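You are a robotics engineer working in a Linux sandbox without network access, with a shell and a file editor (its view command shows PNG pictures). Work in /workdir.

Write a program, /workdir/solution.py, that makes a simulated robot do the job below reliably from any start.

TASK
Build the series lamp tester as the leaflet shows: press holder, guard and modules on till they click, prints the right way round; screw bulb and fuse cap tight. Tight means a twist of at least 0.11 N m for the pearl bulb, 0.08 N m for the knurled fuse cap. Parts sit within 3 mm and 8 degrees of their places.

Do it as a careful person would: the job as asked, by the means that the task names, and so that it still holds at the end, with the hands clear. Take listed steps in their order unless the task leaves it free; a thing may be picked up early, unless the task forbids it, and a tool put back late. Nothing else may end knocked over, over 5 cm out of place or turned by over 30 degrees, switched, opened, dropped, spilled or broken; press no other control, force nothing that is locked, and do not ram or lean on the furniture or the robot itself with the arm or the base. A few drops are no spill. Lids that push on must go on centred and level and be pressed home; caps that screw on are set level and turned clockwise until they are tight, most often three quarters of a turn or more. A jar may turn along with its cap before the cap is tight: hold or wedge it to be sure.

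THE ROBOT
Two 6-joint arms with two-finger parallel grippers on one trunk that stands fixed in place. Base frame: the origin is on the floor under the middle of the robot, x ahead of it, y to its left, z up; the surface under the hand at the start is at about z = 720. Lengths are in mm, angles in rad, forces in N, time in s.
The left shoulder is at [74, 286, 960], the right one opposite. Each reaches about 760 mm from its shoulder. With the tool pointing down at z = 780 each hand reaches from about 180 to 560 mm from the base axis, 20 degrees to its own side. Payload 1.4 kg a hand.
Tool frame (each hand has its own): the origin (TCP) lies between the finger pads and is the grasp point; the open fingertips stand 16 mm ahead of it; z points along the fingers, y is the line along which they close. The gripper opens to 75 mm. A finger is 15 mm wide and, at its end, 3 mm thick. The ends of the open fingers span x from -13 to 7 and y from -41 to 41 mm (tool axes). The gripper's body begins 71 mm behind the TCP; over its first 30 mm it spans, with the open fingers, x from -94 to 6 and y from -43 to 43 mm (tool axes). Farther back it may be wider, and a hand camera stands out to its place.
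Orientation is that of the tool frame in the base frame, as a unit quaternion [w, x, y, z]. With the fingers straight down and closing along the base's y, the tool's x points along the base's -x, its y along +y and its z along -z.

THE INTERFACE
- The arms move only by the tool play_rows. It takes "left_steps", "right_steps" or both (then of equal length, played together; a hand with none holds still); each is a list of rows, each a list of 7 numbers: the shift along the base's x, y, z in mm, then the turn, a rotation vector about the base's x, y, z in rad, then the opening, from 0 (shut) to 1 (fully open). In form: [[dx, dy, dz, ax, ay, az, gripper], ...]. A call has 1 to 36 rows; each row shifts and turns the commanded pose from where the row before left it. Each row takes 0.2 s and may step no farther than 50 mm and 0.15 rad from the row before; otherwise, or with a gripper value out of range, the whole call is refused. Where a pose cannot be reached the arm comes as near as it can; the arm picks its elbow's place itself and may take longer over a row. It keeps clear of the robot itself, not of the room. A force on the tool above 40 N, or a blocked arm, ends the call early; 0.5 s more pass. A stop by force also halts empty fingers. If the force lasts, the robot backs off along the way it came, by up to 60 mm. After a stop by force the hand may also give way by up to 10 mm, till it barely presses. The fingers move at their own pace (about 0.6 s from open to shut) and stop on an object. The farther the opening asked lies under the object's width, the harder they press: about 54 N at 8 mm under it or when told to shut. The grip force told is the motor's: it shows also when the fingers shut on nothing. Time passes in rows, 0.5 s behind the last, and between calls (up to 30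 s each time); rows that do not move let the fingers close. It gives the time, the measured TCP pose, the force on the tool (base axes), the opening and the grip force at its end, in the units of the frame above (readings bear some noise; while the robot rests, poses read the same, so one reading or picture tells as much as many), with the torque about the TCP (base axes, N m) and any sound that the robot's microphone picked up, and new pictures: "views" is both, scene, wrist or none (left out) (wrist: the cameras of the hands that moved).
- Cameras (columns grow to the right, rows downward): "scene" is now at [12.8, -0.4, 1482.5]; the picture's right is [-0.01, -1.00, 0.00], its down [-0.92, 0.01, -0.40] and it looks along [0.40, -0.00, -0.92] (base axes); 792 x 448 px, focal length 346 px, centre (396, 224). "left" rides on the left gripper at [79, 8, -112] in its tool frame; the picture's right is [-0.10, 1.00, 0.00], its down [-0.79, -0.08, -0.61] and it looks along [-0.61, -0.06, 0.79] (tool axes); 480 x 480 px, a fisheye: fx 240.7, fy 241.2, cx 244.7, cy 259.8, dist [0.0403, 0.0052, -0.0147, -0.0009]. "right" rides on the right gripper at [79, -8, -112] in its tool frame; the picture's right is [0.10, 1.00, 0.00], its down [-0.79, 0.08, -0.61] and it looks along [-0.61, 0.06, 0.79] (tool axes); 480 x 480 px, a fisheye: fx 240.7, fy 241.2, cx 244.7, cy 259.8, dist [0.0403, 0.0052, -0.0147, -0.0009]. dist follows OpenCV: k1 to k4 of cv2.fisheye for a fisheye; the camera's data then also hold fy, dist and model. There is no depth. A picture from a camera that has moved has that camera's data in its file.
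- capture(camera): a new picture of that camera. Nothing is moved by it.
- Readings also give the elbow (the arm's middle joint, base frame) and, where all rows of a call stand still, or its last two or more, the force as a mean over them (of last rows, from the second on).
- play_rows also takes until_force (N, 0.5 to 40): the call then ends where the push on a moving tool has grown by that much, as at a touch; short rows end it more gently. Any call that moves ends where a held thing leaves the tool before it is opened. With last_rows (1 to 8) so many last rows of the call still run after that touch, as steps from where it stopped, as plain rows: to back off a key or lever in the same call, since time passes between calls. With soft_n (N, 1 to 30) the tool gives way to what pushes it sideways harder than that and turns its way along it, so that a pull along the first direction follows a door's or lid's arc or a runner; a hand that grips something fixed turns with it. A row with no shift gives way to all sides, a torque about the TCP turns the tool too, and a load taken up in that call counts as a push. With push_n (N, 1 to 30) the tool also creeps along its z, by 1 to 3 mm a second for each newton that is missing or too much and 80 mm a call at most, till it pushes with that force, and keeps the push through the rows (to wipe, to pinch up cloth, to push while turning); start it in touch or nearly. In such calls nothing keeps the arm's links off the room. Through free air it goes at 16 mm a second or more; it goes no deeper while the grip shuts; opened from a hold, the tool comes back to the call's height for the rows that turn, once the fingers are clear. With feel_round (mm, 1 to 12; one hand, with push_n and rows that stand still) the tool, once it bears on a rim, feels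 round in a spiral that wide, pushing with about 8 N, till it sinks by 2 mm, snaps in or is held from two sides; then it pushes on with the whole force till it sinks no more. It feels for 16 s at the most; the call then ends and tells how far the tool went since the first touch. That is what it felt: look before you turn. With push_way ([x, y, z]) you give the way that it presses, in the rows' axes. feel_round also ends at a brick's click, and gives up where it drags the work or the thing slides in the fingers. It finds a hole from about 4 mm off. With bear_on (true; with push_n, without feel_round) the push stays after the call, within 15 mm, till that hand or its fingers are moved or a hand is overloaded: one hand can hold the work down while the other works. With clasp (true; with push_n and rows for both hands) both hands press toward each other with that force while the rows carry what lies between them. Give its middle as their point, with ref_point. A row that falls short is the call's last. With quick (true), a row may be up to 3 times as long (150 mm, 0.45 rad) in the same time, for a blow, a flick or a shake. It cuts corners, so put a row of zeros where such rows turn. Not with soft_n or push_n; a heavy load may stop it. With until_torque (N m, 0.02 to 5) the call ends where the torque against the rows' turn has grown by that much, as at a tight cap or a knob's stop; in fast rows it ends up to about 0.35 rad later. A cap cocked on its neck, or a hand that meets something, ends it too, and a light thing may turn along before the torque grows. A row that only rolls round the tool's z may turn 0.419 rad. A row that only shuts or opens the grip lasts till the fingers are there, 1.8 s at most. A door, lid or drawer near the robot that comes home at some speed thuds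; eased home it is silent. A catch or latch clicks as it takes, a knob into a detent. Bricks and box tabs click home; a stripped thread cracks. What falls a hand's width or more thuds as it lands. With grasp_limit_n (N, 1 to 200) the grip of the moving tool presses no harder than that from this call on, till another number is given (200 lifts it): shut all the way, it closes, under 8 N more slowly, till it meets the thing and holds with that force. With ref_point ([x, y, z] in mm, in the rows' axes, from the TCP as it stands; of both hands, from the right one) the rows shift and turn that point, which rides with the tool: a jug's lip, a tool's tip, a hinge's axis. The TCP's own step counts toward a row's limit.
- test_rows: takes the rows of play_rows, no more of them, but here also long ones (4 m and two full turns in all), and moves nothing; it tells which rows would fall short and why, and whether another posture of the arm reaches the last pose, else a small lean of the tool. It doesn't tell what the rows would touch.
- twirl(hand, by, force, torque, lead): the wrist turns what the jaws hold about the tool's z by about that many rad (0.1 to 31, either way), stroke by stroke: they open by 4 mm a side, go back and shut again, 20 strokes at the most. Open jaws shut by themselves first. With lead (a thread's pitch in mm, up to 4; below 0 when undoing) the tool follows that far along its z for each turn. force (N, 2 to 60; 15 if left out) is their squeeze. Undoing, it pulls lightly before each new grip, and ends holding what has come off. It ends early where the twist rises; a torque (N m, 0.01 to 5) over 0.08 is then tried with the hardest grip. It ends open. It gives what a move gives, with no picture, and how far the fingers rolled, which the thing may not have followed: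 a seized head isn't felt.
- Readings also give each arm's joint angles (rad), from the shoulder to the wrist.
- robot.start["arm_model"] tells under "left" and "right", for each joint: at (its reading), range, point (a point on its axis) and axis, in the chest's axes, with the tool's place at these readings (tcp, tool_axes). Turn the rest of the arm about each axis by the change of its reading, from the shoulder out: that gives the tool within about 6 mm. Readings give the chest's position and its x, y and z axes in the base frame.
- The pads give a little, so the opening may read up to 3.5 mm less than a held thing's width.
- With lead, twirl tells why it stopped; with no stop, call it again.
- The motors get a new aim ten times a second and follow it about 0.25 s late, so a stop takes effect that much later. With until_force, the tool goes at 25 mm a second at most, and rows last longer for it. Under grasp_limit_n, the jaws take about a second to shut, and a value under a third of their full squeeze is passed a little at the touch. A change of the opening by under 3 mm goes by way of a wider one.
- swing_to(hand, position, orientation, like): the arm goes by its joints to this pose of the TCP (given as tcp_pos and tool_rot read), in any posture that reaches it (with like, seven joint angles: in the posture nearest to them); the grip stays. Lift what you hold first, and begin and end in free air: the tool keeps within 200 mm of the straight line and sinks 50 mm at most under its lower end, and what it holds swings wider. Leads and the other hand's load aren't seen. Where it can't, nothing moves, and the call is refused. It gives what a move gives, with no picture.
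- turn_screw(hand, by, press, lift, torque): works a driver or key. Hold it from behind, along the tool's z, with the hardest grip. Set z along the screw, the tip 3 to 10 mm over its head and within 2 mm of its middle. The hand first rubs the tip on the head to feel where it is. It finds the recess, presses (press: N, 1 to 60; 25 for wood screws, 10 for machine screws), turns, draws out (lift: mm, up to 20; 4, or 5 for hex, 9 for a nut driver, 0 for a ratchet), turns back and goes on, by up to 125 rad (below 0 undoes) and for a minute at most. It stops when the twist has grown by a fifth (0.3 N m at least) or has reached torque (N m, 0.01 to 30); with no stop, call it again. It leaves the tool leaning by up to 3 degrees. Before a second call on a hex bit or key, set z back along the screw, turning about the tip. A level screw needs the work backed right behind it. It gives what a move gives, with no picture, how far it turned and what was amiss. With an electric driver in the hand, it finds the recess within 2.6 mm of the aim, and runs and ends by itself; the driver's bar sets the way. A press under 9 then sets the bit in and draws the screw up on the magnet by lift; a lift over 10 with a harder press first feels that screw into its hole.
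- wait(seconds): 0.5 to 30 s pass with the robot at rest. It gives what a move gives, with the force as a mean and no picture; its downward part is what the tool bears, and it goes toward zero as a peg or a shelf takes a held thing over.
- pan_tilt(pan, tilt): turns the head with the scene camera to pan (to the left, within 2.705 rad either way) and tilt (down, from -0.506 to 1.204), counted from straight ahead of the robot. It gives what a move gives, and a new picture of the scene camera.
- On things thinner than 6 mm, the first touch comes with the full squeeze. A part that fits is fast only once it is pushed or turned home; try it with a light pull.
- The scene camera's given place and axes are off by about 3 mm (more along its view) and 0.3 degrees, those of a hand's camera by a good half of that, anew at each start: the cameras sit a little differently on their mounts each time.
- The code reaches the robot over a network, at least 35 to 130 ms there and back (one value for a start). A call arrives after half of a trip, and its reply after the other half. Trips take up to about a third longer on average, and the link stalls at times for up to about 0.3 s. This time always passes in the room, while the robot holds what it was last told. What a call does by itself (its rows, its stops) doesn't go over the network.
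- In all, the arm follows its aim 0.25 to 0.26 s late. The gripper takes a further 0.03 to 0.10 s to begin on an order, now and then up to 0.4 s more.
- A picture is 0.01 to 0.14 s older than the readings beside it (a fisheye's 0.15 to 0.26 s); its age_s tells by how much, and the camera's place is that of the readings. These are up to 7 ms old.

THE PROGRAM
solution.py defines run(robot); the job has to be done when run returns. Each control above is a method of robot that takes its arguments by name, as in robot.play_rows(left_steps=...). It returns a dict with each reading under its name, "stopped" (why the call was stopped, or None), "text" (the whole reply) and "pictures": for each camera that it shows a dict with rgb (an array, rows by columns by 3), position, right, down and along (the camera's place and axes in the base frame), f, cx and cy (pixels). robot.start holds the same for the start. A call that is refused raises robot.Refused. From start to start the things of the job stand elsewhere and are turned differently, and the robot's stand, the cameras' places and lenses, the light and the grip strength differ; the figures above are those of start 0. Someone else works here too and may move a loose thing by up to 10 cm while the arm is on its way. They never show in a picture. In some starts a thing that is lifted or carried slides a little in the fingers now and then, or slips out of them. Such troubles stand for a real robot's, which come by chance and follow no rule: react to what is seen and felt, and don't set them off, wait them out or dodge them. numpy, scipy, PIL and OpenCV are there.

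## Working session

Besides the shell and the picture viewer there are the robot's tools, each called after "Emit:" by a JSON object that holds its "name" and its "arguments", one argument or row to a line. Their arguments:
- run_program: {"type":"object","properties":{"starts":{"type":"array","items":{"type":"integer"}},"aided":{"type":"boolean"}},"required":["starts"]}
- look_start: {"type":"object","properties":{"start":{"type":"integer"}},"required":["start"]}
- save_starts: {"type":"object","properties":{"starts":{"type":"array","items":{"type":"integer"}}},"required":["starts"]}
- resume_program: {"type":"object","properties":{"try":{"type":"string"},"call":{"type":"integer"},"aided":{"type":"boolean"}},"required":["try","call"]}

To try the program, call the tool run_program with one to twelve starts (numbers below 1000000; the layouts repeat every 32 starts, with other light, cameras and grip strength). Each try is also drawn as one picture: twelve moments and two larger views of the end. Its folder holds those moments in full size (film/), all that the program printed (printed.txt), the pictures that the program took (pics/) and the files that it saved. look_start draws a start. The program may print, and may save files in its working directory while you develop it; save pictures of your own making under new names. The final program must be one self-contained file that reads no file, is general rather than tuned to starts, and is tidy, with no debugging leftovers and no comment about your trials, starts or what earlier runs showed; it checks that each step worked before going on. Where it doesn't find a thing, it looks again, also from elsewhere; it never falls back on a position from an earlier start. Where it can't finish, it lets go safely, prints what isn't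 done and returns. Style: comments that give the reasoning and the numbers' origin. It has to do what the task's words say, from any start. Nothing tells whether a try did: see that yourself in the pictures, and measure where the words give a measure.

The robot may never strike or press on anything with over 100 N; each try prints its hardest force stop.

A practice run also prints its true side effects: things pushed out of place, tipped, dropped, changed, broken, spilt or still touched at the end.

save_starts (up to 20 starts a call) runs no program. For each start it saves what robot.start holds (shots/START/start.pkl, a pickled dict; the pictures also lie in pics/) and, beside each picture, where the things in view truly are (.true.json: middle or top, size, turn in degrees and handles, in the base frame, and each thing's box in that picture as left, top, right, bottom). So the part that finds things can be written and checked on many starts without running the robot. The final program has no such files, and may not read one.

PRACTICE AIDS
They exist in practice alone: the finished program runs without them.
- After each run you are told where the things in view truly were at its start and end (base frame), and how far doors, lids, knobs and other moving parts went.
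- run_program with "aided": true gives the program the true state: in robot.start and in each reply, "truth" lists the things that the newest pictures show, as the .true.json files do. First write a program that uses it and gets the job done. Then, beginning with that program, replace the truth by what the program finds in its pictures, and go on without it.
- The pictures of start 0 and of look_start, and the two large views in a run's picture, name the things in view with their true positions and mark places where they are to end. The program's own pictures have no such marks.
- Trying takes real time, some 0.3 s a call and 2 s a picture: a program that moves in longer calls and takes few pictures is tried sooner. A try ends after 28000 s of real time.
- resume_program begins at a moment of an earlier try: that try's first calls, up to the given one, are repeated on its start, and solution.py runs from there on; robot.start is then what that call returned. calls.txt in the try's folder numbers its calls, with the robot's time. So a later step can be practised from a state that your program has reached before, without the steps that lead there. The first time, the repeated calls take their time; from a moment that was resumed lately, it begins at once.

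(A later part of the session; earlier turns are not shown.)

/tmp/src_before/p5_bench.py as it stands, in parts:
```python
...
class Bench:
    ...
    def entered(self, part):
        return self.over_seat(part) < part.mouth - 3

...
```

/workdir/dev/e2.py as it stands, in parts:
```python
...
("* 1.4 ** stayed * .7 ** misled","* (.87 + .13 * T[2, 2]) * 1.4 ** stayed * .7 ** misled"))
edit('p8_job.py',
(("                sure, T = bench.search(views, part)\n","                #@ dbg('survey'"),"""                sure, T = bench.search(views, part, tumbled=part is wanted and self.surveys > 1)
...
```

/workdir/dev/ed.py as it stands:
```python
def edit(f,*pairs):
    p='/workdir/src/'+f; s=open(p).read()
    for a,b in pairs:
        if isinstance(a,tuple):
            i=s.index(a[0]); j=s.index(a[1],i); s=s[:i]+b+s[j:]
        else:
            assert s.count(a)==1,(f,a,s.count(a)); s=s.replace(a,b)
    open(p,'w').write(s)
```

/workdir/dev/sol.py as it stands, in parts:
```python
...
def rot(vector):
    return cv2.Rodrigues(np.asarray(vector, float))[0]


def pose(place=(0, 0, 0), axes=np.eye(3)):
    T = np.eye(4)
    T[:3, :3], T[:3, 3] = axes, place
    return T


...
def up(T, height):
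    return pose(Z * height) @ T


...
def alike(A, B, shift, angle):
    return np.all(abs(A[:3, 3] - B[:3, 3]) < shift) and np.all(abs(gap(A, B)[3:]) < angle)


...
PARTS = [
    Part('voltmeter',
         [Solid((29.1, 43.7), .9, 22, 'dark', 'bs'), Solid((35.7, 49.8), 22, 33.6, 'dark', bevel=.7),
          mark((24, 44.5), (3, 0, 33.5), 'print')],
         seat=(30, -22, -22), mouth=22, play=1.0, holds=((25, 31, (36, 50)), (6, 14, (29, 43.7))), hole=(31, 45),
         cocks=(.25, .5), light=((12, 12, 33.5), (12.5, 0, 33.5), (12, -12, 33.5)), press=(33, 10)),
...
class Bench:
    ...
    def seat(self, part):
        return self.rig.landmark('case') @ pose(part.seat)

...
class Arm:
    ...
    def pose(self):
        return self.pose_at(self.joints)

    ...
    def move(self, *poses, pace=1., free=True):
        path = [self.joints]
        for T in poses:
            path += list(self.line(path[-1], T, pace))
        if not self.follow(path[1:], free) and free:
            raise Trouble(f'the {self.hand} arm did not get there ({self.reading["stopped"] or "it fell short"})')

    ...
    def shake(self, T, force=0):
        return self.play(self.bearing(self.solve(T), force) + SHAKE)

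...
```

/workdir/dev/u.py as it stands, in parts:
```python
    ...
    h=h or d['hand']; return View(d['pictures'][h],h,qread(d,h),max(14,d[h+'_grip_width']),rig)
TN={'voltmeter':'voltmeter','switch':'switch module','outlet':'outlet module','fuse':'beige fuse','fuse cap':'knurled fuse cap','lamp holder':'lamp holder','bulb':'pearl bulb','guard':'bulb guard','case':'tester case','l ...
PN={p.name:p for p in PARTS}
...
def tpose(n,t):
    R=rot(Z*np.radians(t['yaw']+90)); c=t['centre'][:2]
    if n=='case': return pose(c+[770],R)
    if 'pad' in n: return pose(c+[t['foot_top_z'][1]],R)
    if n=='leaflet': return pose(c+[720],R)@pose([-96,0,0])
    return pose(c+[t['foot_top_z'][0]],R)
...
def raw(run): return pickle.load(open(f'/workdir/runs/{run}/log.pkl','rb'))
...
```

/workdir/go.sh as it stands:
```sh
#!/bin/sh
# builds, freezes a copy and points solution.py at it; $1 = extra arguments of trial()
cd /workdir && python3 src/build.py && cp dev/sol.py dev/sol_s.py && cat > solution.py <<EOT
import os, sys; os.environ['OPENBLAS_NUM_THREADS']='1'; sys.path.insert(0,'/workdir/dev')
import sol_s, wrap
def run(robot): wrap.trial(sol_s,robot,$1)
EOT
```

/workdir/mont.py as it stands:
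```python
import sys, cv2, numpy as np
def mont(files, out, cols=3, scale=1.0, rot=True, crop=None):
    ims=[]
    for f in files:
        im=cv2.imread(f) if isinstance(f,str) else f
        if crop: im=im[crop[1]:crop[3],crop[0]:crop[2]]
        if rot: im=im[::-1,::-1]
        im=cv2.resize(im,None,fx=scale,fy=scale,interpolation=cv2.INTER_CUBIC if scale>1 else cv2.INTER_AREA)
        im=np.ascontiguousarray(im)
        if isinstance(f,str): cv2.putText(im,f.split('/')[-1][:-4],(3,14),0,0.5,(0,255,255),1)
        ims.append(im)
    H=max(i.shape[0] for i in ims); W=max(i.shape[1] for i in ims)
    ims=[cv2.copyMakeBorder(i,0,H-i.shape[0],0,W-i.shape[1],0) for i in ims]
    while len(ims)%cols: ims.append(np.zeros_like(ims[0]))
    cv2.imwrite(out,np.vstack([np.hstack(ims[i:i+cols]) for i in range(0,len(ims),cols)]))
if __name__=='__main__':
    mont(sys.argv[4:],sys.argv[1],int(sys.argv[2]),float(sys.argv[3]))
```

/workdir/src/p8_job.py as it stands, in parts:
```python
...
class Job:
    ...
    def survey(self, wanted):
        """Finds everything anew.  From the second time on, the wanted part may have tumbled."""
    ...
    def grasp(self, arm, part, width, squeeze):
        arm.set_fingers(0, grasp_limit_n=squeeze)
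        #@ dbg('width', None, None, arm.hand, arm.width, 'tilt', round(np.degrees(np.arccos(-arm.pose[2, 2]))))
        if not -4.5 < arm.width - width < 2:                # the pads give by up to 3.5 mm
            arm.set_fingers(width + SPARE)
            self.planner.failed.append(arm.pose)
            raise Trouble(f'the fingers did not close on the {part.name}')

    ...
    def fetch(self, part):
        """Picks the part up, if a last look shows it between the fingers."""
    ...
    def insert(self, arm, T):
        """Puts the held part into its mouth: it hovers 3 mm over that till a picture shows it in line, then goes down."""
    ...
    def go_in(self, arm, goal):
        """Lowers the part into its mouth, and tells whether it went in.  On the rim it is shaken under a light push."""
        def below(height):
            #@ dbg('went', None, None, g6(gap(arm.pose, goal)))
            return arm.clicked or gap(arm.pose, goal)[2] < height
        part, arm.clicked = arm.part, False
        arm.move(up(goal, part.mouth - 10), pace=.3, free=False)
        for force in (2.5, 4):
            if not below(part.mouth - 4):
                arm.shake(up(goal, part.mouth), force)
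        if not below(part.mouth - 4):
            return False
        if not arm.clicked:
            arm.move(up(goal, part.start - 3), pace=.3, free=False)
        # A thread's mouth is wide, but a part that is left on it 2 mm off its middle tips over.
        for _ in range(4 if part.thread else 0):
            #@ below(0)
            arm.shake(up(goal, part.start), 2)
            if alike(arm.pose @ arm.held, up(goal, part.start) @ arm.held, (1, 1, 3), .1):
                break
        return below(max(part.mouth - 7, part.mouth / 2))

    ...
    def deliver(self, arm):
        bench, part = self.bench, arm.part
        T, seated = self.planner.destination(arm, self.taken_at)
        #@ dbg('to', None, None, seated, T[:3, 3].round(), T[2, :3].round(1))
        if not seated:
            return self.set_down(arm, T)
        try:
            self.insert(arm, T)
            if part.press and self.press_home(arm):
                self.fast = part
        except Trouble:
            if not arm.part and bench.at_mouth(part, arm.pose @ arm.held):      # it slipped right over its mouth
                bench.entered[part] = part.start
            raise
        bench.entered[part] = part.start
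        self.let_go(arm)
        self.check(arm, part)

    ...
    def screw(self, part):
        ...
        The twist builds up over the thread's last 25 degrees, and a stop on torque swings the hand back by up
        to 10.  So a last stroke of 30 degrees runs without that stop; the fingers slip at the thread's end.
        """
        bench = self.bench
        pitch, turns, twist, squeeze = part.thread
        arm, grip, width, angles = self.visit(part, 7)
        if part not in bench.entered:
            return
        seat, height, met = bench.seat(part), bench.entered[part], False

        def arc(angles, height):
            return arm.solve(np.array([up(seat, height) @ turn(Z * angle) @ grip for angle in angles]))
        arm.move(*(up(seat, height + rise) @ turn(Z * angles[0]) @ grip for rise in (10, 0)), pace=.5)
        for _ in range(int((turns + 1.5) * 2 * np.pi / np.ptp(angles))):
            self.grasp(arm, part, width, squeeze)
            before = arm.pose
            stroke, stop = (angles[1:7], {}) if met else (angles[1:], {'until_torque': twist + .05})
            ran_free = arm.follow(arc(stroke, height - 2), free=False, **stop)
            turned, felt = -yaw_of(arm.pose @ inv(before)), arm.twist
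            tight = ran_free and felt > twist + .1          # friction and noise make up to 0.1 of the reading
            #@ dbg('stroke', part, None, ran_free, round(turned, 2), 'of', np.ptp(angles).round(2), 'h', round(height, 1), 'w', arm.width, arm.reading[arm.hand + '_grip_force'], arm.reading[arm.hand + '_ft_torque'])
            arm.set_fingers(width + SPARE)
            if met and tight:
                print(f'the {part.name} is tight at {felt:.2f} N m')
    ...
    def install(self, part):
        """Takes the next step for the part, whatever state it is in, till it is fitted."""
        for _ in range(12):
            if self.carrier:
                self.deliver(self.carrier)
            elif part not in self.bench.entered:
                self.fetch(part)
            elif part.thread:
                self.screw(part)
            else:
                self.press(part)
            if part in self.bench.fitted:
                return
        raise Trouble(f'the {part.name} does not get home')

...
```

```bash
cd /workdir; cut -c1-170 runs/029_start277/dbg.txt | head -30; cd dev; export OPENBLAS_NUM_THREADS=1; python3 - <<'E'
from u import *
log=raw('029_start277')
for i,d in enumerate(log):
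    t=[t for t in d.get('truth') or [] if t['name']=='pearl bulb']
    if i>20: print(i,d['tag'],d['hand'],d['time_s'],d['left_tcp_pos'],d['right_tcp_pos'],[(x['centre'],x['tilt']) for x in t])
E
sed -n '/close fuse cap/,$p' ../runs/029_start315/dbg.txt | head -56 | cut -c1-190
```

```text
23 t41 survey guard 0.38 | err [1.  0.1 0.2] yaw -27 tilt 1/0
23 t41 survey lamp holder 0.42 | err [-0.1 -0.1  0.3] yaw -27 tilt 0/0
23 t41 survey bulb 0.45 | err [ 0.1 -2.3  2.4] yaw 25 tilt 0/0
23 t41 survey voltmeter 0.41 | err [ 1.3 -0.9  0. ] yaw -0 tilt 0/0
23 t41 survey outlet 0.50 | err [ 0.1 -0.6 -0.5] yaw 179 tilt 0/0
23 t41 survey switch 0.51 | err [ 1.3 -0.3  0.5] yaw -0 tilt 0/0
23 t41 survey fuse cap 0.52 | err [-0.4  0.3  0.1] yaw -100 tilt 0/0
23 t41 survey fuse 0.23 | err [ 0.2 -0.6 -0.2] yaw 7 tilt 0/0
25 t64 close lamp holder 0.74 | err [ 1.3 -0.5  0.3] yaw -28 tilt 1/0
28 t68 at lamp holder 0.88/249 moved [0.  0.7 0.9] [ 0.1 -0.5  0. ] arm off [-0.5  1.  -2.2] [-0.   0.8 -0.3] | err [1.4 0.2 1.2] yaw -28 tilt 1/0
30 t73 width  left 38.6 tilt 1 
31 t74 to  True [477. 119. 752.] [0. 0. 1.] 
33 t79 in hand  0.89/162 [-0.1  0.1 -0.1] [-0.4 -0.1 -0. ] 
33 t79 offset lamp holder [-3.3  1.9 36.2] [-0.4  0.2 -0.1] | true [-3.  2. 34.] yaw 72 tilt 2
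39 t93 in hand  0.84/169 [ 0.4  1.  -0.1] [ 1.  -0.4 -0. ] 
39 t93 offset lamp holder [-0.8  1.2 17.5] [ 1.2 -0.3 -0.1] | true [-1.  1. 16.] yaw 73 tilt 0
40 t94 went  [0.4 1.3 8.5] [ 0.1 -0.3  0. ] 
40 t94 went  [0.4 1.3 8.5] [ 0.1 -0.3  0. ] 
40 t94 went  [0.4 1.3 8.5] [ 0.1 -0.3  0. ] 
41 t95 went  [ 0.1 -0.2  1.5] [ 0.1 -0.3 -0.1] 
   [42 press_home] None ['heard: snap']
42 t97 push  8 True 808.0 
46 t102 check lamp holder 0.75/132 merit 0.58 [-0.  -0.2  0.9] [ 0.1  0.  -0. ] | true [0. 0. 0.] yaw 73 tilt 0
48 t106 close bulb 0.08 | err [-27.4   5.   10.8] yaw 95 tilt 0/79
Traceback (most recent call last):
  File "/workdir/dev/wrap.py", line 72, in trial
    if body: body(job,r)
             ~~~~^^^^^^^
  File "/workdir/dev/exp5.py", line 10, in f
    if p.name in names: job.planner.failed=[]; job.install(p); part=p
21 survey right 36.6 [298.5, 400.7, 960.2] [367.9, -91.8, 933.2] [([453.0, 274.0, 757.0], 0)]
22 survey right 37.3 [298.5, 400.7, 960.2] [367.9, -91.8, 933.2] [([453.0, 274.0, 757.0], 0)]
23 survey right 40.7 [298.6, 401.0, 960.4] [298.6, -399.8, 962.2] [([453.0, 274.0, 757.0], 0)]
24 approach left 63.1 [336.8, 459.2, 856.4] [299.3, -400.5, 962.5] [([453.0, 274.0, 757.0], 0)]
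25 approach left 63.9 [336.9, 459.3, 856.4] [299.3, -400.5, 962.5] [([453.0, 274.0, 757.0], 0)]
26 fetch left 66.0 [336.7, 459.0, 854.8] [299.4, -400.6, 962.5] [([453.0, 274.0, 757.0], 0)]
27 fetch left 67.6 [334.6, 461.3, 798.9] [299.4, -400.6, 962.5] [([453.0, 274.0, 757.0], 0)]
28 fetch left 68.4 [334.5, 461.2, 798.8] [299.5, -400.6, 962.5] [([453.0, 274.0, 757.0], 0)]
29 fetch left 71.4 [334.1, 460.4, 801.2] [299.5, -400.7, 962.6] [([453.0, 274.0, 757.0], 0)]
30 fetch left 72.6 [334.3, 459.5, 801.3] [299.6, -400.7, 962.6] [([453.0, 274.0, 757.0], 0)]
31 fetch left 73.5 [334.4, 459.2, 809.0] [299.6, -400.7, 962.6] [([453.0, 274.0, 757.0], 0)]
32 insert left 78.0 [473.6, 120.2, 843.9] [299.7, -400.8, 962.7] [([453.0, 274.0, 757.0], 0)]
33 insert left 78.8 [473.5, 120.3, 843.8] [299.7, -400.8, 962.7] [([453.0, 274.0, 757.0], 0)]
34 insert left 80.0 [473.9, 120.5, 826.6] [299.7, -400.8, 962.7] [([453.0, 274.0, 757.0], 0)]
35 insert left 82.9 [475.1, 120.3, 826.6] [299.7, -400.8, 962.7] [([453.0, 274.0, 757.0], 0)]
36 insert left 85.9 [476.9, 119.4, 826.1] [299.8, -400.9, 962.7] [([453.0, 274.0, 757.0], 0)]
37 insert left 88.9 [475.5, 118.9, 826.2] [299.8, -400.9, 962.8] [([453.0, 274.0, 757.0], 0)]
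38 insert left 91.8 [475.5, 118.4, 825.8] [299.9, -401.1, 963.1] [([453.0, 274.0, 757.0], 0)]
39 insert left 92.6 [475.4, 118.6, 825.6] [299.9, -401.1, 963.1] [([453.0, 274.0, 757.0], 0)]
40 go_in left 94.0 [476.9, 119.7, 816.6] [299.9, -401.1, 963.1] [([453.0, 274.0, 757.0], 0)]
41 go_in left 95.2 [476.5, 118.2, 809.6] [299.9, -401.1, 963.1] [([453.0, 274.0, 757.0], 0)]
42 press_home left 97.0 [476.6, 119.7, 808.0] [299.9, -401.1, 963.1] [([453.0, 274.0, 757.0], 0)]
43 let_go left 98.7 [476.7, 118.7, 809.3] [300.0, -401.1, 963.1] [([453.0, 274.0, 757.0], 0)]
44 let_go left 99.9 [476.6, 119.2, 809.3] [300.0, -401.1, 963.1] [([453.0, 274.0, 757.0], 0)]
45 let_go left 101.5 [477.9, 118.9, 868.1] [300.0, -401.1, 963.1] [([453.0, 274.0, 757.0], 0)]
46 check left 102.2 [478.0, 118.8, 868.1] [300.0, -401.1, 963.1] [([453.0, 274.0, 757.0], 0)]
47 approach left 105.4 [454.6, 274.0, 837.1] [300.0, -401.1, 963.1] [([547.0, 228.0, 738.0], 79)]
48 approach left 106.1 [454.6, 274.0, 837.1] [300.0, -401.2, 963.1] [([547.0, 228.0, 738.0], 79)]
53 t125 close fuse cap 0.49 | err [ 0.3  1.  -0.4] yaw 157 tilt 0/0
56 t129 at fuse cap 0.80/74 moved [-0.3  0.1  0.1] [ 0.2  0.  -0.1] arm off [-3.  -1.  -7.2] [-0.3  1.  -0.1] | err [-0.   1.1 -0.3] yaw 157 tilt 0/0
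61 t142 width  right 20.9 tilt 36 
62 t143 to  True [ 547. -188.  774.] [0. 0. 1.] 
64 t147 in hand  0.81/32 [-0.9  1.2  3.7] [ 0.6 -0.6 -0. ] 
64 t147 offset fuse cap [-0.4  4.6 47. ] [ 0.8 -0.6  0.1] | true [-1.  4. 47.] yaw -155 tilt 1
69 t158 in hand  0.76/42 [-0.1  0.  -0.1] [ 0. -0.  0.] 
69 t158 offset fuse cap [-0.8 -1.  19.9] [ 0.1 -0.1 -0. ] | true [-2. -2. 20.] yaw -155 tilt 1
70 t160 went  [0.3 0.6 7.5] [-0.  -0.3 -0. ] 
70 t160 went  [0.3 0.6 7.5] [-0.  -0.3 -0. ] 
70 t160 went  [0.3 0.6 7.5] [-0.  -0.3 -0. ] 
71 t160 went  [ 0.5 -1.2  5.2] [-0.  -0.2 -0.1] 
72 t164 went  [-0.5 -1.1  5.8] [0.  0.2 0. ] 
73 t166 went  [-0.  -1.1  5.6] [-0.   0.1  0. ] 
74 t170 went  [ 0.4 -1.   5.4] [ 0.2  0.  -0.1] 
78 t175 check fuse cap 0.42/38 merit 0.33 [-0.1  0.2  7. ] [-0. -0.  0.] | true [3. 5. 1.] yaw -118 tilt 31
78 t175 close fuse cap 0.23 by its mouth | err [ 5.4  6.1 -4.4] yaw 118 tilt 0/31
80 t184 close fuse cap 0.22 | err [ 0.8 -0.4 -4. ] yaw 117 tilt 0/31
83 t188 at fuse cap 0.54/37 moved [-0.5  3.1 -0.2] [-0.   0.   3.2] arm off [-3.3 -3.9 -2.5] [ 0.   0.4 -3.1] | err [ 0.3  2.7 -4.2] yaw 121 tilt 0/31
the fuse cap is not between the fingers; looking again
86 t193 close fuse cap 0.13 | err [ 1.4 -2.9 -2. ] yaw 117 tilt 0/30
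89 t197 at fuse cap 0.57/37 moved [ 5.2 -1.1 -0.5] [-0.   0.   1.9] arm off [-4.4  2.1  2.7] [ 0.1 -0.  -1.8] | err [ 6.7 -4.  -2.5] yaw 119 tilt 0/30
91 t199 width  right 20.6 tilt 6 
92 t201 to  True [ 547. -188.  774.] [0. 0. 1.] 
94 t204 in hand  0.71/21 [-0.2 -4.2  5.5] [-4.3 -0.1  0. ] 
94 t204 offset fuse cap [-0.5 -1.7 47.1] [-4.2 -0.1  0.4] | true [-1.  4. 50.] yaw -165 tilt 13
100 t218 in hand  0.64/25 [-0.1 -0.1  0.1] [ 0.   0.1 -0. ] 
100 t218 offset fuse cap [-2.3 -0.4 18.2] [ 0.   0.2 -0.2] | true [-3.  4. 22.] yaw -166 tilt 9
104 t228 in hand  0.69/26 [0.2 0.  0. ] [ 0. -0.  0.] 
104 t228 offset fuse cap [-0.1  0.  17.7] [ 0.1 -0.3 -0.1] | true [-1.  5. 21.] yaw -166 tilt 9
105 t229 went  [-2.3  0.2  4. ] [0.1 0.3 0.1] 
105 t229 went  [-2.3  0.2  4. ] [0.1 0.3 0.1] 
105 t229 went  [-2.3  0.2  4. ] [0.1 0.3 0.1] 
106 t230 went  [ 2.9 -0.2  1.1] [-0.1 -0.6 -0. ] 
107 t233 went  [-2.6 -1.   0.8] [-0.4  0.4  0.2] 
108 t236 went  [-3.  -0.8  0.7] [-0.4  0.6  0.2] 
109 t239 went  [-1.9 -1.9  1.9] [-0.5  0.7  0.3] 
110 t242 went  [-2.9 -2.4  1.3] [-0.5  0.7  0.2] 
114 t247 check fuse cap 0.31/29 merit 0.28 [0.1 0.  0.2] [-0.  0.  0.] | true [-4.  2.  2.] yaw -161 tilt 12
114 t247 close fuse cap 0.40 by its mouth | err [ 1.3 -1.9  5.6] yaw 166 tilt 14/12
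116 t256 check fuse cap 0.50/32 merit 0.30 [ 0.  -0.   0.1] [ 0.  0. -0.] | true [-4.  2.  2.] yaw -161 tilt 12
116 t256 close fuse cap 0.45 by its mouth | err [1.4 1.9 5.7] yaw 152 tilt 14/12
118 t262 width  right 20.6 tilt 12 
119 t268 stroke fuse cap True 1.84 of 1.83 h 4.8 w 20.5 28.7 [0.15, -0.15, 0.05] | true [0. 0. 4.] yaw 94 tilt 0
122 t276 width  right 21.0 tilt 12 
123 t282 stroke fuse cap True 1.83 of 1.83 h 4.3 w 21.1 25.1 [0.16, -0.12, 0.05] | true [0. 0. 4.] yaw -8 tilt 0
126 t290 width  right 20.8 tilt 12 
127 t296 stroke fuse cap True 1.83 of 1.83 h 3.9 w 20.7 28.4 [0.13, -0.16, 0.05] | true [0. 0. 3.] yaw -114 tilt 0
130 t305 width  right 20.9 tilt 12 
131 t311 stroke fuse cap True 1.84 of 1.83 h 3.4 w 20.9 29.5 [0.11, -0.16, 0.0] | true [0. 0. 3.] yaw 143 tilt 0
134 t320 width  right 20.9 tilt 12 
135 t325 stroke fuse cap True 1.84 of 1.83 h 2.9 w 20.8 26.9 [0.12, -0.16, 0.06] | true [0. 0. 2.] yaw 36 tilt 0
138 t333 width  right 21.0 tilt 12 
139 t340 stroke fuse cap True 1.84 of 1.83 h 2.5 w 20.8 29.1 [0.18, -0.13, 0.03] | true [0. 0. 2.] yaw -68 tilt 0
142 t348 width  right 20.8 tilt 12 
143 t355 stroke fuse cap True 1.83 of 1.83 h 2.0 w 20.7 28.4 [0.13, -0.11, 0.04] | true [0. 0. 1.] yaw -174 tilt 0
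```

```bash
cd /workdir/dev; export OPENBLAS_NUM_THREADS=1; cat > z6.py <<'E'
from u import *
n=sys.argv[1].replace('_',' ')
for run in [p.split('/')[-1] for a in sys.argv[2:] for p in sorted(glob.glob(f'/workdir/runs/{a}_start*'))]:
    try: log=raw(run)
    except Exception: continue
    o=[]; c=None; last=False
    for i,d in enumerate(log):
        T={t['name']:t for t in d.get('truth') or []}; c=T.get('tester case',c)
        on=d['tag'] in('go_in','let_go') and any(v[0]==n for v in d.get('held',{}).values())
        if (on or last) and TN[n] in T and c:
            t=T[TN[n]]; p=np.r_[np.subtract(t['centre'][:2],c['centre'][:2]),t['foot_top_z'][0]-770]-PN[n].seat
            o.append(f"{'' if d['tag']=='go_in' else 'L'}({p[0]:.0f},{p[1]:.0f},{p[2]:.0f})t{t['tilt']}")
        last=on
    if o: print(run,*o)
E
timeout 500 python3 z6.py fuse_cap 025 026 027 028 029
```

```text
025_start257 (1,0,6)t8 (1,0,6)t8 (1,0,6)t8 (1,0,6)t8 (1,0,5)t8 (1,1,5)t8 L(2,1,6)t8 L(-4,3,2)t12
025_start258 (0,0,5)t0 (0,0,5)t0 (0,0,5)t0 (0,0,5)t0 (0,0,5)t0 (0,0,5)t0 L(0,0,5)t0 L(0,0,5)t0
025_start259 (-3,-1,6)t1 (-2,-1,6)t1 (-2,0,6)t1 (0,0,5)t0 L(0,0,5)t0 L(0,0,5)t0
025_start260 (1,1,8)t1 (0,0,5)t0 (0,0,5)t0 L(0,0,5)t0 L(0,0,5)t0
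025_start261 (0,0,6)t1 (0,0,5)t0 (0,0,5)t0 L(0,0,5)t0 L(0,0,5)t0
025_start262 (3,1,9)t1 (3,1,6)t1 (2,1,6)t0 L(1,0,6)t1 L(1,0,5)t0
025_start263 (2,2,11)t0 (0,0,5)t0 (0,0,5)t0 L(0,0,5)t0 L(0,0,5)t0
025_start272 (1,0,10)t0 (0,0,5)t0 (0,0,5)t0 (0,0,5)t0 L(0,0,5)t0 L(0,0,5)t0
026_start273 (1,-2,8)t0 (0,0,5)t0 (0,0,5)t0 (0,0,5)t0 (0,0,5)t0 (0,0,5)t0 L(0,0,5)t0 L(0,0,5)t0
026_start274 (3,2,7)t1 (3,2,6)t1 (3,2,6)t1 (3,2,6)t1 (2,2,6)t1 L(3,2,6)t1 L(4,3,1)t17
026_start276 (2,0,8)t1 (0,0,5)t0 (0,0,5)t0 (0,0,5)t0 L(0,0,5)t0 L(0,0,5)t0
026_start277 (0,0,5)t0 (0,0,5)t0 (0,0,5)t0 (0,0,5)t0 (0,0,5)t0 (0,0,5)t0 L(0,0,5)t0 L(0,0,5)t0
026_start278 (2,-1,10)t1 (0,0,5)t0 (0,0,5)t0 L(0,0,5)t0 L(0,0,5)t0
026_start279 (0,0,4)t0 (0,0,5)t0 (0,0,5)t0 L(0,0,5)t0 L(0,0,5)t0
026_start280 (1,0,7)t0 (0,0,5)t0 (0,0,5)t0 L(0,0,5)t0 L(0,0,5)t0
026_start281 (0,-1,6)t1 (0,0,4)t0 (0,0,4)t0 L(0,0,4)t0 L(0,0,5)t0
027_start265 (2,1,13)t1 (0,0,5)t0 (0,0,5)t0 (0,0,5)t0 (0,0,5)t0 (0,0,5)t0 L(0,0,5)t0 L(0,0,5)t0
027_start267 (2,0,11)t0 (0,0,5)t0 (0,0,5)t0 L(0,0,5)t0 L(0,0,5)t0
027_start282 (-2,-1,6)t1 (0,0,5)t0 (0,0,5)t0 L(0,0,5)t0 L(0,0,5)t0
027_start283 (-1,-3,6)t1 (1,-2,6)t0 (0,-3,6)t0 L(0,-3,7)t0 L(-1,-5,1)t15
027_start284 (0,0,6)t2 (0,0,5)t0 (0,0,5)t0 (0,0,5)t0 L(0,0,5)t0 L(0,0,5)t0
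027_start285 (0,-1,10)t0 (0,0,5)t0 (0,0,5)t0 L(0,0,5)t0 L(0,0,5)t0
027_start286 (0,2,8)t1 (0,0,4)t0 (0,0,5)t0 L(0,0,4)t0 L(0,0,5)t0
027_start287 (1,1,6)t1 (0,0,4)t1 (0,0,5)t0 L(0,0,5)t0 L(0,0,5)t0
028_start282 (0,1,8)t0 (0,0,5)t0 (0,0,5)t0 L(0,0,5)t0 L(0,0,5)t0
028_start284 (0,0,5)t0 (0,0,5)t0 (0,0,5)t0 L(0,0,5)t0 L(0,0,5)t0
029_start297 (0,0,5)t1 (0,0,5)t0 (0,0,5)t0 L(0,0,5)t0 L(0,0,5)t0
029_start309 (0,0,5)t0 (0,0,5)t0 (0,0,5)t0 L(0,0,5)t0 L(0,0,5)t0
029_start315 (0,-2,8)t1 (0,-2,6)t1 (-1,-2,6)t1 (-1,-2,6)t1 (0,-2,6)t1 L(0,-2,6)t1 L(3,5,1)t31 (-2,5,8)t9 (3,5,5)t9 (-3,4,5)t10 (-3,3,5)t10 (-2,3,6)t10 (-3,3,5)t10 L(-3,3,6)t10 L(-4,2,2)t12
029_start316 (2,0,7)t0 (0,0,5)t0 (0,0,5)t0 L(0,0,5)t0 L(0,0,5)t0
```

```bash
cd /workdir; python3 - <<'E'
import sys; sys.path.insert(0,'/workdir/dev')
from ed import edit
edit('p8_job.py',
("""        # A thread's mouth is wide, but a part that is left on it 2 mm off its middle tips over.
        for _ in range(4 if part.thread else 0):
            #@ below(0)
            arm.shake(up(goal, part.start), 2)
            if alike(arm.pose @ arm.held, up(goal, part.start) @ arm.held, (1, 1, 3), .1):
                break
""","""        if part.thread:
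            # A thread takes it only within 1.5 mm, which is finer than the arm: so it is rubbed round in a spiral.
            spiral = [pose(rot(Z * k * np.pi / 4) @ X * (1 + k / 10)) @ goal for k in range(24)]
            arm.shake(up(goal, part.start), 2)
            arm.move(*up(np.array(spiral + [goal]), part.start - 3), free=False)
            arm.shake(up(goal, part.start), 2)
"""),
("        seat, height, met = bench.seat(part), bench.entered[part], False\n","        seat, height, met, boost = bench.seat(part), bench.entered[part], False, 1\n"),
("            self.grasp(arm, part, width, squeeze)\n            before","            self.grasp(arm, part, width, squeeze * boost)\n            before"),
("""                self.fast = part
                break
            met, height""","""                self.fast = part
                break
            boost = min(1.5, boost + .25 * met)             # the fingers may have slipped too soon
            met, height"""))
E
cat > dev/exp6.py <<'E'
import os, numpy as np
def body(sol):
    from sol_s import Z,X,rot,pose,PARTS
    def f(job,r):
        start=int(os.getcwd().split('start')[-1]); b=job.bench
        names=('fuse','fuse cap') if start>=288 else ('lamp holder','bulb')
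        job.survey(PARTS[0]); first,second=[p for p in PARTS if p.name in names]
        job.install(first); go=job.go_in; arms={a:a.move for a in job.arms}
        def off(arm,goal):
            e=pose(rot(Z*start*2.4)@X*2.5); arm.move(sol.up(goal,arm.part.mouth-8),pace=.3,free=False)
            return go(arm,e@goal)
        job.go_in=off; job.planner.failed=[]
        while not job.carrier: job.fetch(second)
        job.deliver(job.carrier)
    return f
E
./go.sh "body=__import__('exp6').body(sol_s)"
```

```text
(no output)
```

Emit:
{"name": "run_program", "arguments": {
  "starts": [297,315,316,309,306,289,283,262],
  "aided": true
}}

```text
start 297: the program ran to its end; ended at 168 s after 73 calls; force stops 0; side effects: none; picture: runs/030_start297/film.png
truly, at the start (base frame, mm): voltmeter middle [659.0, -484.0, 753.0], turned -100.0 degrees; switch module middle [669.0, -404.0, 754.0], turned -100.0 degrees; outlet module middle [565.0, -472.0, 751.0], turned -100.0 degrees; knurled fuse cap middle [465.0, -342.0, 731.0], turned -28.0 degrees; lamp holder middle [464.0, 194.0, 773.0], turned -78.0 degrees; pearl bulb middle [382.0, -142.0, 757.0], turned 79.0 degrees; bulb guard middle [561.0, 174.0, 794.0], turned -78.0 degrees; module pad middle [616.0, -440.0, 728.0], turned -100.0 degrees; lamp parts pad middle [517.0, 165.0, 732.0], turned -78.0 degrees; tester case middle [615.0, -200.0, 750.0], turned -90.0 degrees
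truly, at the end (base frame, mm): voltmeter middle [659.0, -484.0, 753.0], turned -100.0 degrees; switch module middle [668.0, -404.0, 754.0], turned -100.0 degrees; outlet module middle [564.0, -472.0, 751.0], turned -100.0 degrees; knurled fuse cap middle [648.0, -288.0, 789.0], turned 31.0 degrees; lamp holder middle [464.0, 194.0, 773.0], turned -78.0 degrees; pearl bulb middle [382.0, -142.0, 757.0], turned 79.0 degrees; bulb guard middle [561.0, 174.0, 794.0], turned -78.0 degrees; module pad middle [616.0, -440.0, 728.0], turned -100.0 degrees; lamp parts pad middle [517.0, 165.0, 732.0], turned -78.0 degrees; tester case middle [615.0, -200.0, 750.0], turned -90.0 degrees
fitted 1

start 315: the program ran to its end; ended at 121 s after 54 calls; force stops 0; side effects: lt cap is still touched; picture: runs/030_start315/film.png
truly, at the start (base frame, mm): beige fuse middle [464.0, -280.0, 739.0], turned -96.0 degrees; voltmeter middle [367.0, -241.0, 737.0], turned 5.0 degrees; switch module middle [566.0, -296.0, 754.0], turned -96.0 degrees; outlet module middle [467.0, -371.0, 751.0], turned -96.0 degrees; knurled fuse cap middle [664.0, -136.0, 731.0], turned 113.0 degrees; lamp holder middle [411.0, 315.0, 773.0], turned -106.0 degrees; pearl bulb middle [645.0, -11.0, 757.0], turned 63.0 degrees; bulb guard middle [486.0, 251.0, 794.0], turned -106.0 degrees; module pad middle [516.0, -336.0, 728.0], turned -96.0 degrees; lamp parts pad middle [443.0, 264.0, 732.0], turned -106.0 degrees; tester case middle [515.0, -100.0, 750.0], turned -90.0 degrees
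truly, at the end (base frame, mm): beige fuse middle [548.0, -187.0, 774.0], turned 114.0 degrees; voltmeter middle [367.0, -241.0, 737.0], turned 5.0 degrees; switch module middle [565.0, -296.0, 754.0], turned -96.0 degrees; outlet module middle [467.0, -371.0, 751.0], turned -96.0 degrees; knurled fuse cap middle [548.0, -183.0, 829.0], turned 114.0 degrees; lamp holder middle [411.0, 315.0, 773.0], turned -106.0 degrees; pearl bulb middle [645.0, -11.0, 757.0], turned 63.0 degrees; bulb guard middle [486.0, 251.0, 794.0], turned -106.0 degrees; tester case middle [515.0, -100.0, 750.0], turned -90.0 degrees; module pad middle [516.0, -336.0, 728.0], turned -96.0 degrees; lamp tester leaflet middle [811.0, -100.0, 853.0], turned -88.0 degrees; lamp parts pad middle [443.0, 264.0, 732.0], turned -106.0 degrees
fitted 1

start 316: the program ran to its end; ended at 162 s after 73 calls; force stops 0; side effects: none; picture: runs/030_start316/film.png
truly, at the start (base frame, mm): beige fuse middle [462.0, -200.0, 739.0], turned -90.0 degrees; voltmeter middle [570.0, -285.0, 753.0], turned -90.0 degrees; switch module middle [565.0, -205.0, 754.0], turned -90.0 degrees; outlet module middle [475.0, -290.0, 751.0], turned -90.0 degrees; knurled fuse cap middle [401.0, -145.0, 731.0], turned 35.0 degrees; lamp holder middle [458.0, 396.0, 773.0], turned -94.0 degrees; pearl bulb middle [483.0, 157.0, 757.0], turned 172.0 degrees; bulb guard middle [545.0, 349.0, 794.0], turned -94.0 degrees; module pad middle [520.0, -250.0, 728.0], turned -90.0 degrees; lamp parts pad middle [500.0, 353.0, 732.0], turned -94.0 degrees; tester case middle [515.0, 0.0, 750.0], turned -90.0 degrees
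truly, at the end (base frame, mm): beige fuse middle [547.0, -88.0, 774.0], turned -120.0 degrees; voltmeter middle [570.0, -285.0, 753.0], turned -90.0 degrees; switch module middle [565.0, -205.0, 754.0], turned -90.0 degrees; outlet module middle [475.0, -290.0, 751.0], turned -90.0 degrees; knurled fuse cap middle [548.0, -88.0, 789.0], turned -23.0 degrees; lamp holder middle [458.0, 396.0, 773.0], turned -94.0 degrees; pearl bulb middle [483.0, 157.0, 757.0], turned 172.0 degrees; bulb guard middle [545.0, 349.0, 794.0], turned -94.0 degrees; lamp parts pad middle [500.0, 353.0, 732.0], turned -94.0 degrees; module pad middle [520.0, -250.0, 728.0], turned -90.0 degrees
fitted 1

start 309: the program ran to its end; ended at 162 s after 71 calls; force stops 0; side effects: none; picture: runs/030_start309/film.png
truly, at the start (base frame, mm): beige fuse middle [389.0, -119.0, 739.0], turned -97.0 degrees; voltmeter middle [620.0, -6.0, 737.0], turned -63.0 degrees; switch module middle [490.0, -136.0, 754.0], turned -97.0 degrees; outlet module middle [391.0, -209.0, 751.0], turned -97.0 degrees; knurled fuse cap middle [369.0, 123.0, 731.0], turned 10.0 degrees; lamp holder middle [335.0, 460.0, 773.0], turned -63.0 degrees; pearl bulb middle [453.0, 274.0, 757.0], turned -115.0 degrees; bulb guard middle [433.0, 465.0, 794.0], turned -63.0 degrees; lamp parts pad middle [393.0, 445.0, 732.0], turned -63.0 degrees; module pad middle [440.0, -175.0, 728.0], turned -97.0 degrees; tester case middle [465.0, 50.0, 750.0], turned -90.0 degrees
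truly, at the end (base frame, mm): beige fuse middle [498.0, -38.0, 775.0], turned 25.0 degrees; voltmeter middle [620.0, -6.0, 737.0], turned -63.0 degrees; switch module middle [490.0, -136.0, 754.0], turned -97.0 degrees; outlet module middle [390.0, -209.0, 751.0], turned -97.0 degrees; knurled fuse cap middle [503.0, -37.0, 790.0], turned -18.0 degrees; lamp holder middle [335.0, 460.0, 773.0], turned -63.0 degrees; pearl bulb middle [453.0, 274.0, 757.0], turned -115.0 degrees; bulb guard middle [433.0, 465.0, 794.0], turned -63.0 degrees; lamp parts pad middle [393.0, 445.0, 732.0], turned -63.0 degrees; module pad middle [440.0, -175.0, 728.0], turned -97.0 degrees; tester case middle [465.0, 50.0, 750.0], turned -90.0 degrees
fitted 1

start 306: the program ran to its end; ended at 162 s after 73 calls; force stops 0; side effects: none; picture: runs/030_start306/film.png
truly, at the start (base frame, mm): beige fuse middle [462.0, -200.0, 739.0], turned -90.0 degrees; voltmeter middle [396.0, -44.0, 737.0], turned -137.0 degrees; switch module middle [565.0, -205.0, 754.0], turned -90.0 degrees; outlet module middle [475.0, -290.0, 751.0], turned -90.0 degrees; knurled fuse cap middle [394.0, -180.0, 731.0], turned -34.0 degrees; lamp holder middle [475.0, 449.0, 773.0], turned -107.0 degrees; pearl bulb middle [486.0, 248.0, 757.0], turned -3.0 degrees; bulb guard middle [549.0, 384.0, 794.0], turned -107.0 degrees; lamp parts pad middle [506.0, 398.0, 732.0], turned -107.0 degrees
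truly, at the end (base frame, mm): beige fuse middle [548.0, -88.0, 774.0], turned -135.0 degrees; voltmeter middle [396.0, -44.0, 737.0], turned -137.0 degrees; switch module middle [565.0, -205.0, 754.0], turned -90.0 degrees; outlet module middle [475.0, -290.0, 751.0], turned -90.0 degrees; knurled fuse cap middle [548.0, -88.0, 789.0], turned -76.0 degrees; lamp holder middle [475.0, 449.0, 773.0], turned -107.0 degrees; pearl bulb middle [486.0, 248.0, 757.0], turned -3.0 degrees; bulb guard middle [549.0, 384.0, 794.0], turned -107.0 degrees; lamp parts pad middle [506.0, 398.0, 732.0], turned -107.0 degrees; module pad middle [520.0, -250.0, 728.0], turned -90.0 degrees
fitted 1

start 289: the program ran to its end; ended at 182 s after 85 calls; force stops 0; side effects: none; picture: runs/030_start289/film.png
truly, at the start (base frame, mm): beige fuse middle [409.0, -284.0, 739.0], turned -84.0 degrees; voltmeter middle [526.0, -357.0, 753.0], turned -84.0 degrees; switch module middle [512.0, -278.0, 754.0], turned -84.0 degrees; outlet module middle [432.0, -372.0, 751.0], turned -84.0 degrees; knurled fuse cap middle [322.0, -188.0, 731.0], turned -133.0 degrees; lamp holder middle [359.0, 316.0, 773.0], turned -82.0 degrees; pearl bulb middle [464.0, 106.0, 757.0], turned -117.0 degrees; bulb guard middle [454.0, 290.0, 794.0], turned -82.0 degrees; lamp parts pad middle [409.0, 283.0, 732.0], turned -82.0 degrees; module pad middle [473.0, -328.0, 728.0], turned -84.0 degrees; tester case middle [465.0, -100.0, 750.0], turned -90.0 degrees
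truly, at the end (base frame, mm): beige fuse middle [498.0, -188.0, 774.0], turned -54.0 degrees; voltmeter middle [526.0, -357.0, 753.0], turned -84.0 degrees; switch module middle [512.0, -278.0, 754.0], turned -84.0 degrees; outlet module middle [432.0, -372.0, 751.0], turned -84.0 degrees; knurled fuse cap middle [498.0, -188.0, 789.0], turned -86.0 degrees; lamp holder middle [359.0, 316.0, 773.0], turned -82.0 degrees; pearl bulb middle [464.0, 106.0, 757.0], turned -117.0 degrees; bulb guard middle [454.0, 290.0, 794.0], turned -82.0 degrees; lamp parts pad middle [409.0, 283.0, 732.0], turned -82.0 degrees; module pad middle [472.0, -328.0, 728.0], turned -84.0 degrees; tester case middle [465.0, -100.0, 750.0], turned -90.0 degrees
fitted 1

start 283: the program ran to its end; ended at 189 s after 83 calls; force stops 0; side effects: none; picture: runs/030_start283/film.png
truly, at the start (base frame, mm): beige fuse middle [464.0, -280.0, 739.0], turned -96.0 degrees; voltmeter middle [367.0, -241.0, 737.0], turned 5.0 degrees; switch module middle [566.0, -296.0, 754.0], turned -96.0 degrees; outlet module middle [467.0, -371.0, 751.0], turned -96.0 degrees; knurled fuse cap middle [664.0, -136.0, 731.0], turned 113.0 degrees; lamp holder middle [411.0, 315.0, 773.0], turned -106.0 degrees; pearl bulb middle [645.0, -11.0, 757.0], turned 63.0 degrees; bulb guard middle [486.0, 251.0, 794.0], turned -106.0 degrees; lamp parts pad middle [443.0, 264.0, 732.0], turned -106.0 degrees; module pad middle [516.0, -336.0, 728.0], turned -96.0 degrees
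truly, at the end (base frame, mm): beige fuse middle [464.0, -280.0, 739.0], turned -96.0 degrees; voltmeter middle [367.0, -241.0, 737.0], turned 5.0 degrees; switch module middle [566.0, -296.0, 754.0], turned -96.0 degrees; outlet module middle [467.0, -371.0, 751.0], turned -96.0 degrees; knurled fuse cap middle [664.0, -136.0, 731.0], turned 113.0 degrees; lamp holder middle [527.0, -32.0, 781.0], turned -75.0 degrees; pearl bulb middle [527.0, -32.0, 832.0], turned 63.0 degrees; bulb guard middle [486.0, 251.0, 794.0], turned -106.0 degrees; lamp parts pad middle [443.0, 264.0, 732.0], turned -106.0 degrees; module pad middle [516.0, -336.0, 728.0], turned -96.0 degrees; tester case middle [515.0, -100.0, 750.0], turned -90.0 degrees
fitted 1

start 262: the program ran to its end; ended at 176 s after 80 calls; force stops 0; side effects: none; picture: runs/030_start262/film.png
truly, at the start (base frame, mm): voltmeter middle [542.0, -279.0, 753.0], turned -89.0 degrees; outlet module middle [447.0, -286.0, 751.0], turned -89.0 degrees; knurled fuse cap middle [401.0, -95.0, 731.0], turned -90.0 degrees; lamp holder middle [461.0, 406.0, 773.0], turned -93.0 degrees; pearl bulb middle [399.0, 236.0, 757.0], turned -93.0 degrees; bulb guard middle [549.0, 361.0, 794.0], turned -93.0 degrees; tester case middle [515.0, 0.0, 750.0], turned -90.0 degrees; module pad middle [491.0, -245.0, 728.0], turned -89.0 degrees
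truly, at the end (base frame, mm): beige fuse middle [432.0, -196.0, 739.0], turned -89.0 degrees; voltmeter middle [542.0, -279.0, 753.0], turned -89.0 degrees; switch module middle [535.0, -199.0, 754.0], turned -89.0 degrees; outlet module middle [447.0, -286.0, 751.0], turned -89.0 degrees; knurled fuse cap middle [401.0, -95.0, 731.0], turned -90.0 degrees; lamp holder middle [527.0, 68.0, 781.0], turned 161.0 degrees; pearl bulb middle [527.0, 68.0, 832.0], turned -18.0 degrees; bulb guard middle [549.0, 361.0, 794.0], turned -93.0 degrees; lamp parts pad middle [504.0, 363.0, 732.0], turned -93.0 degrees; module pad middle [491.0, -245.0, 728.0], turned -89.0 degrees
fitted 1
```

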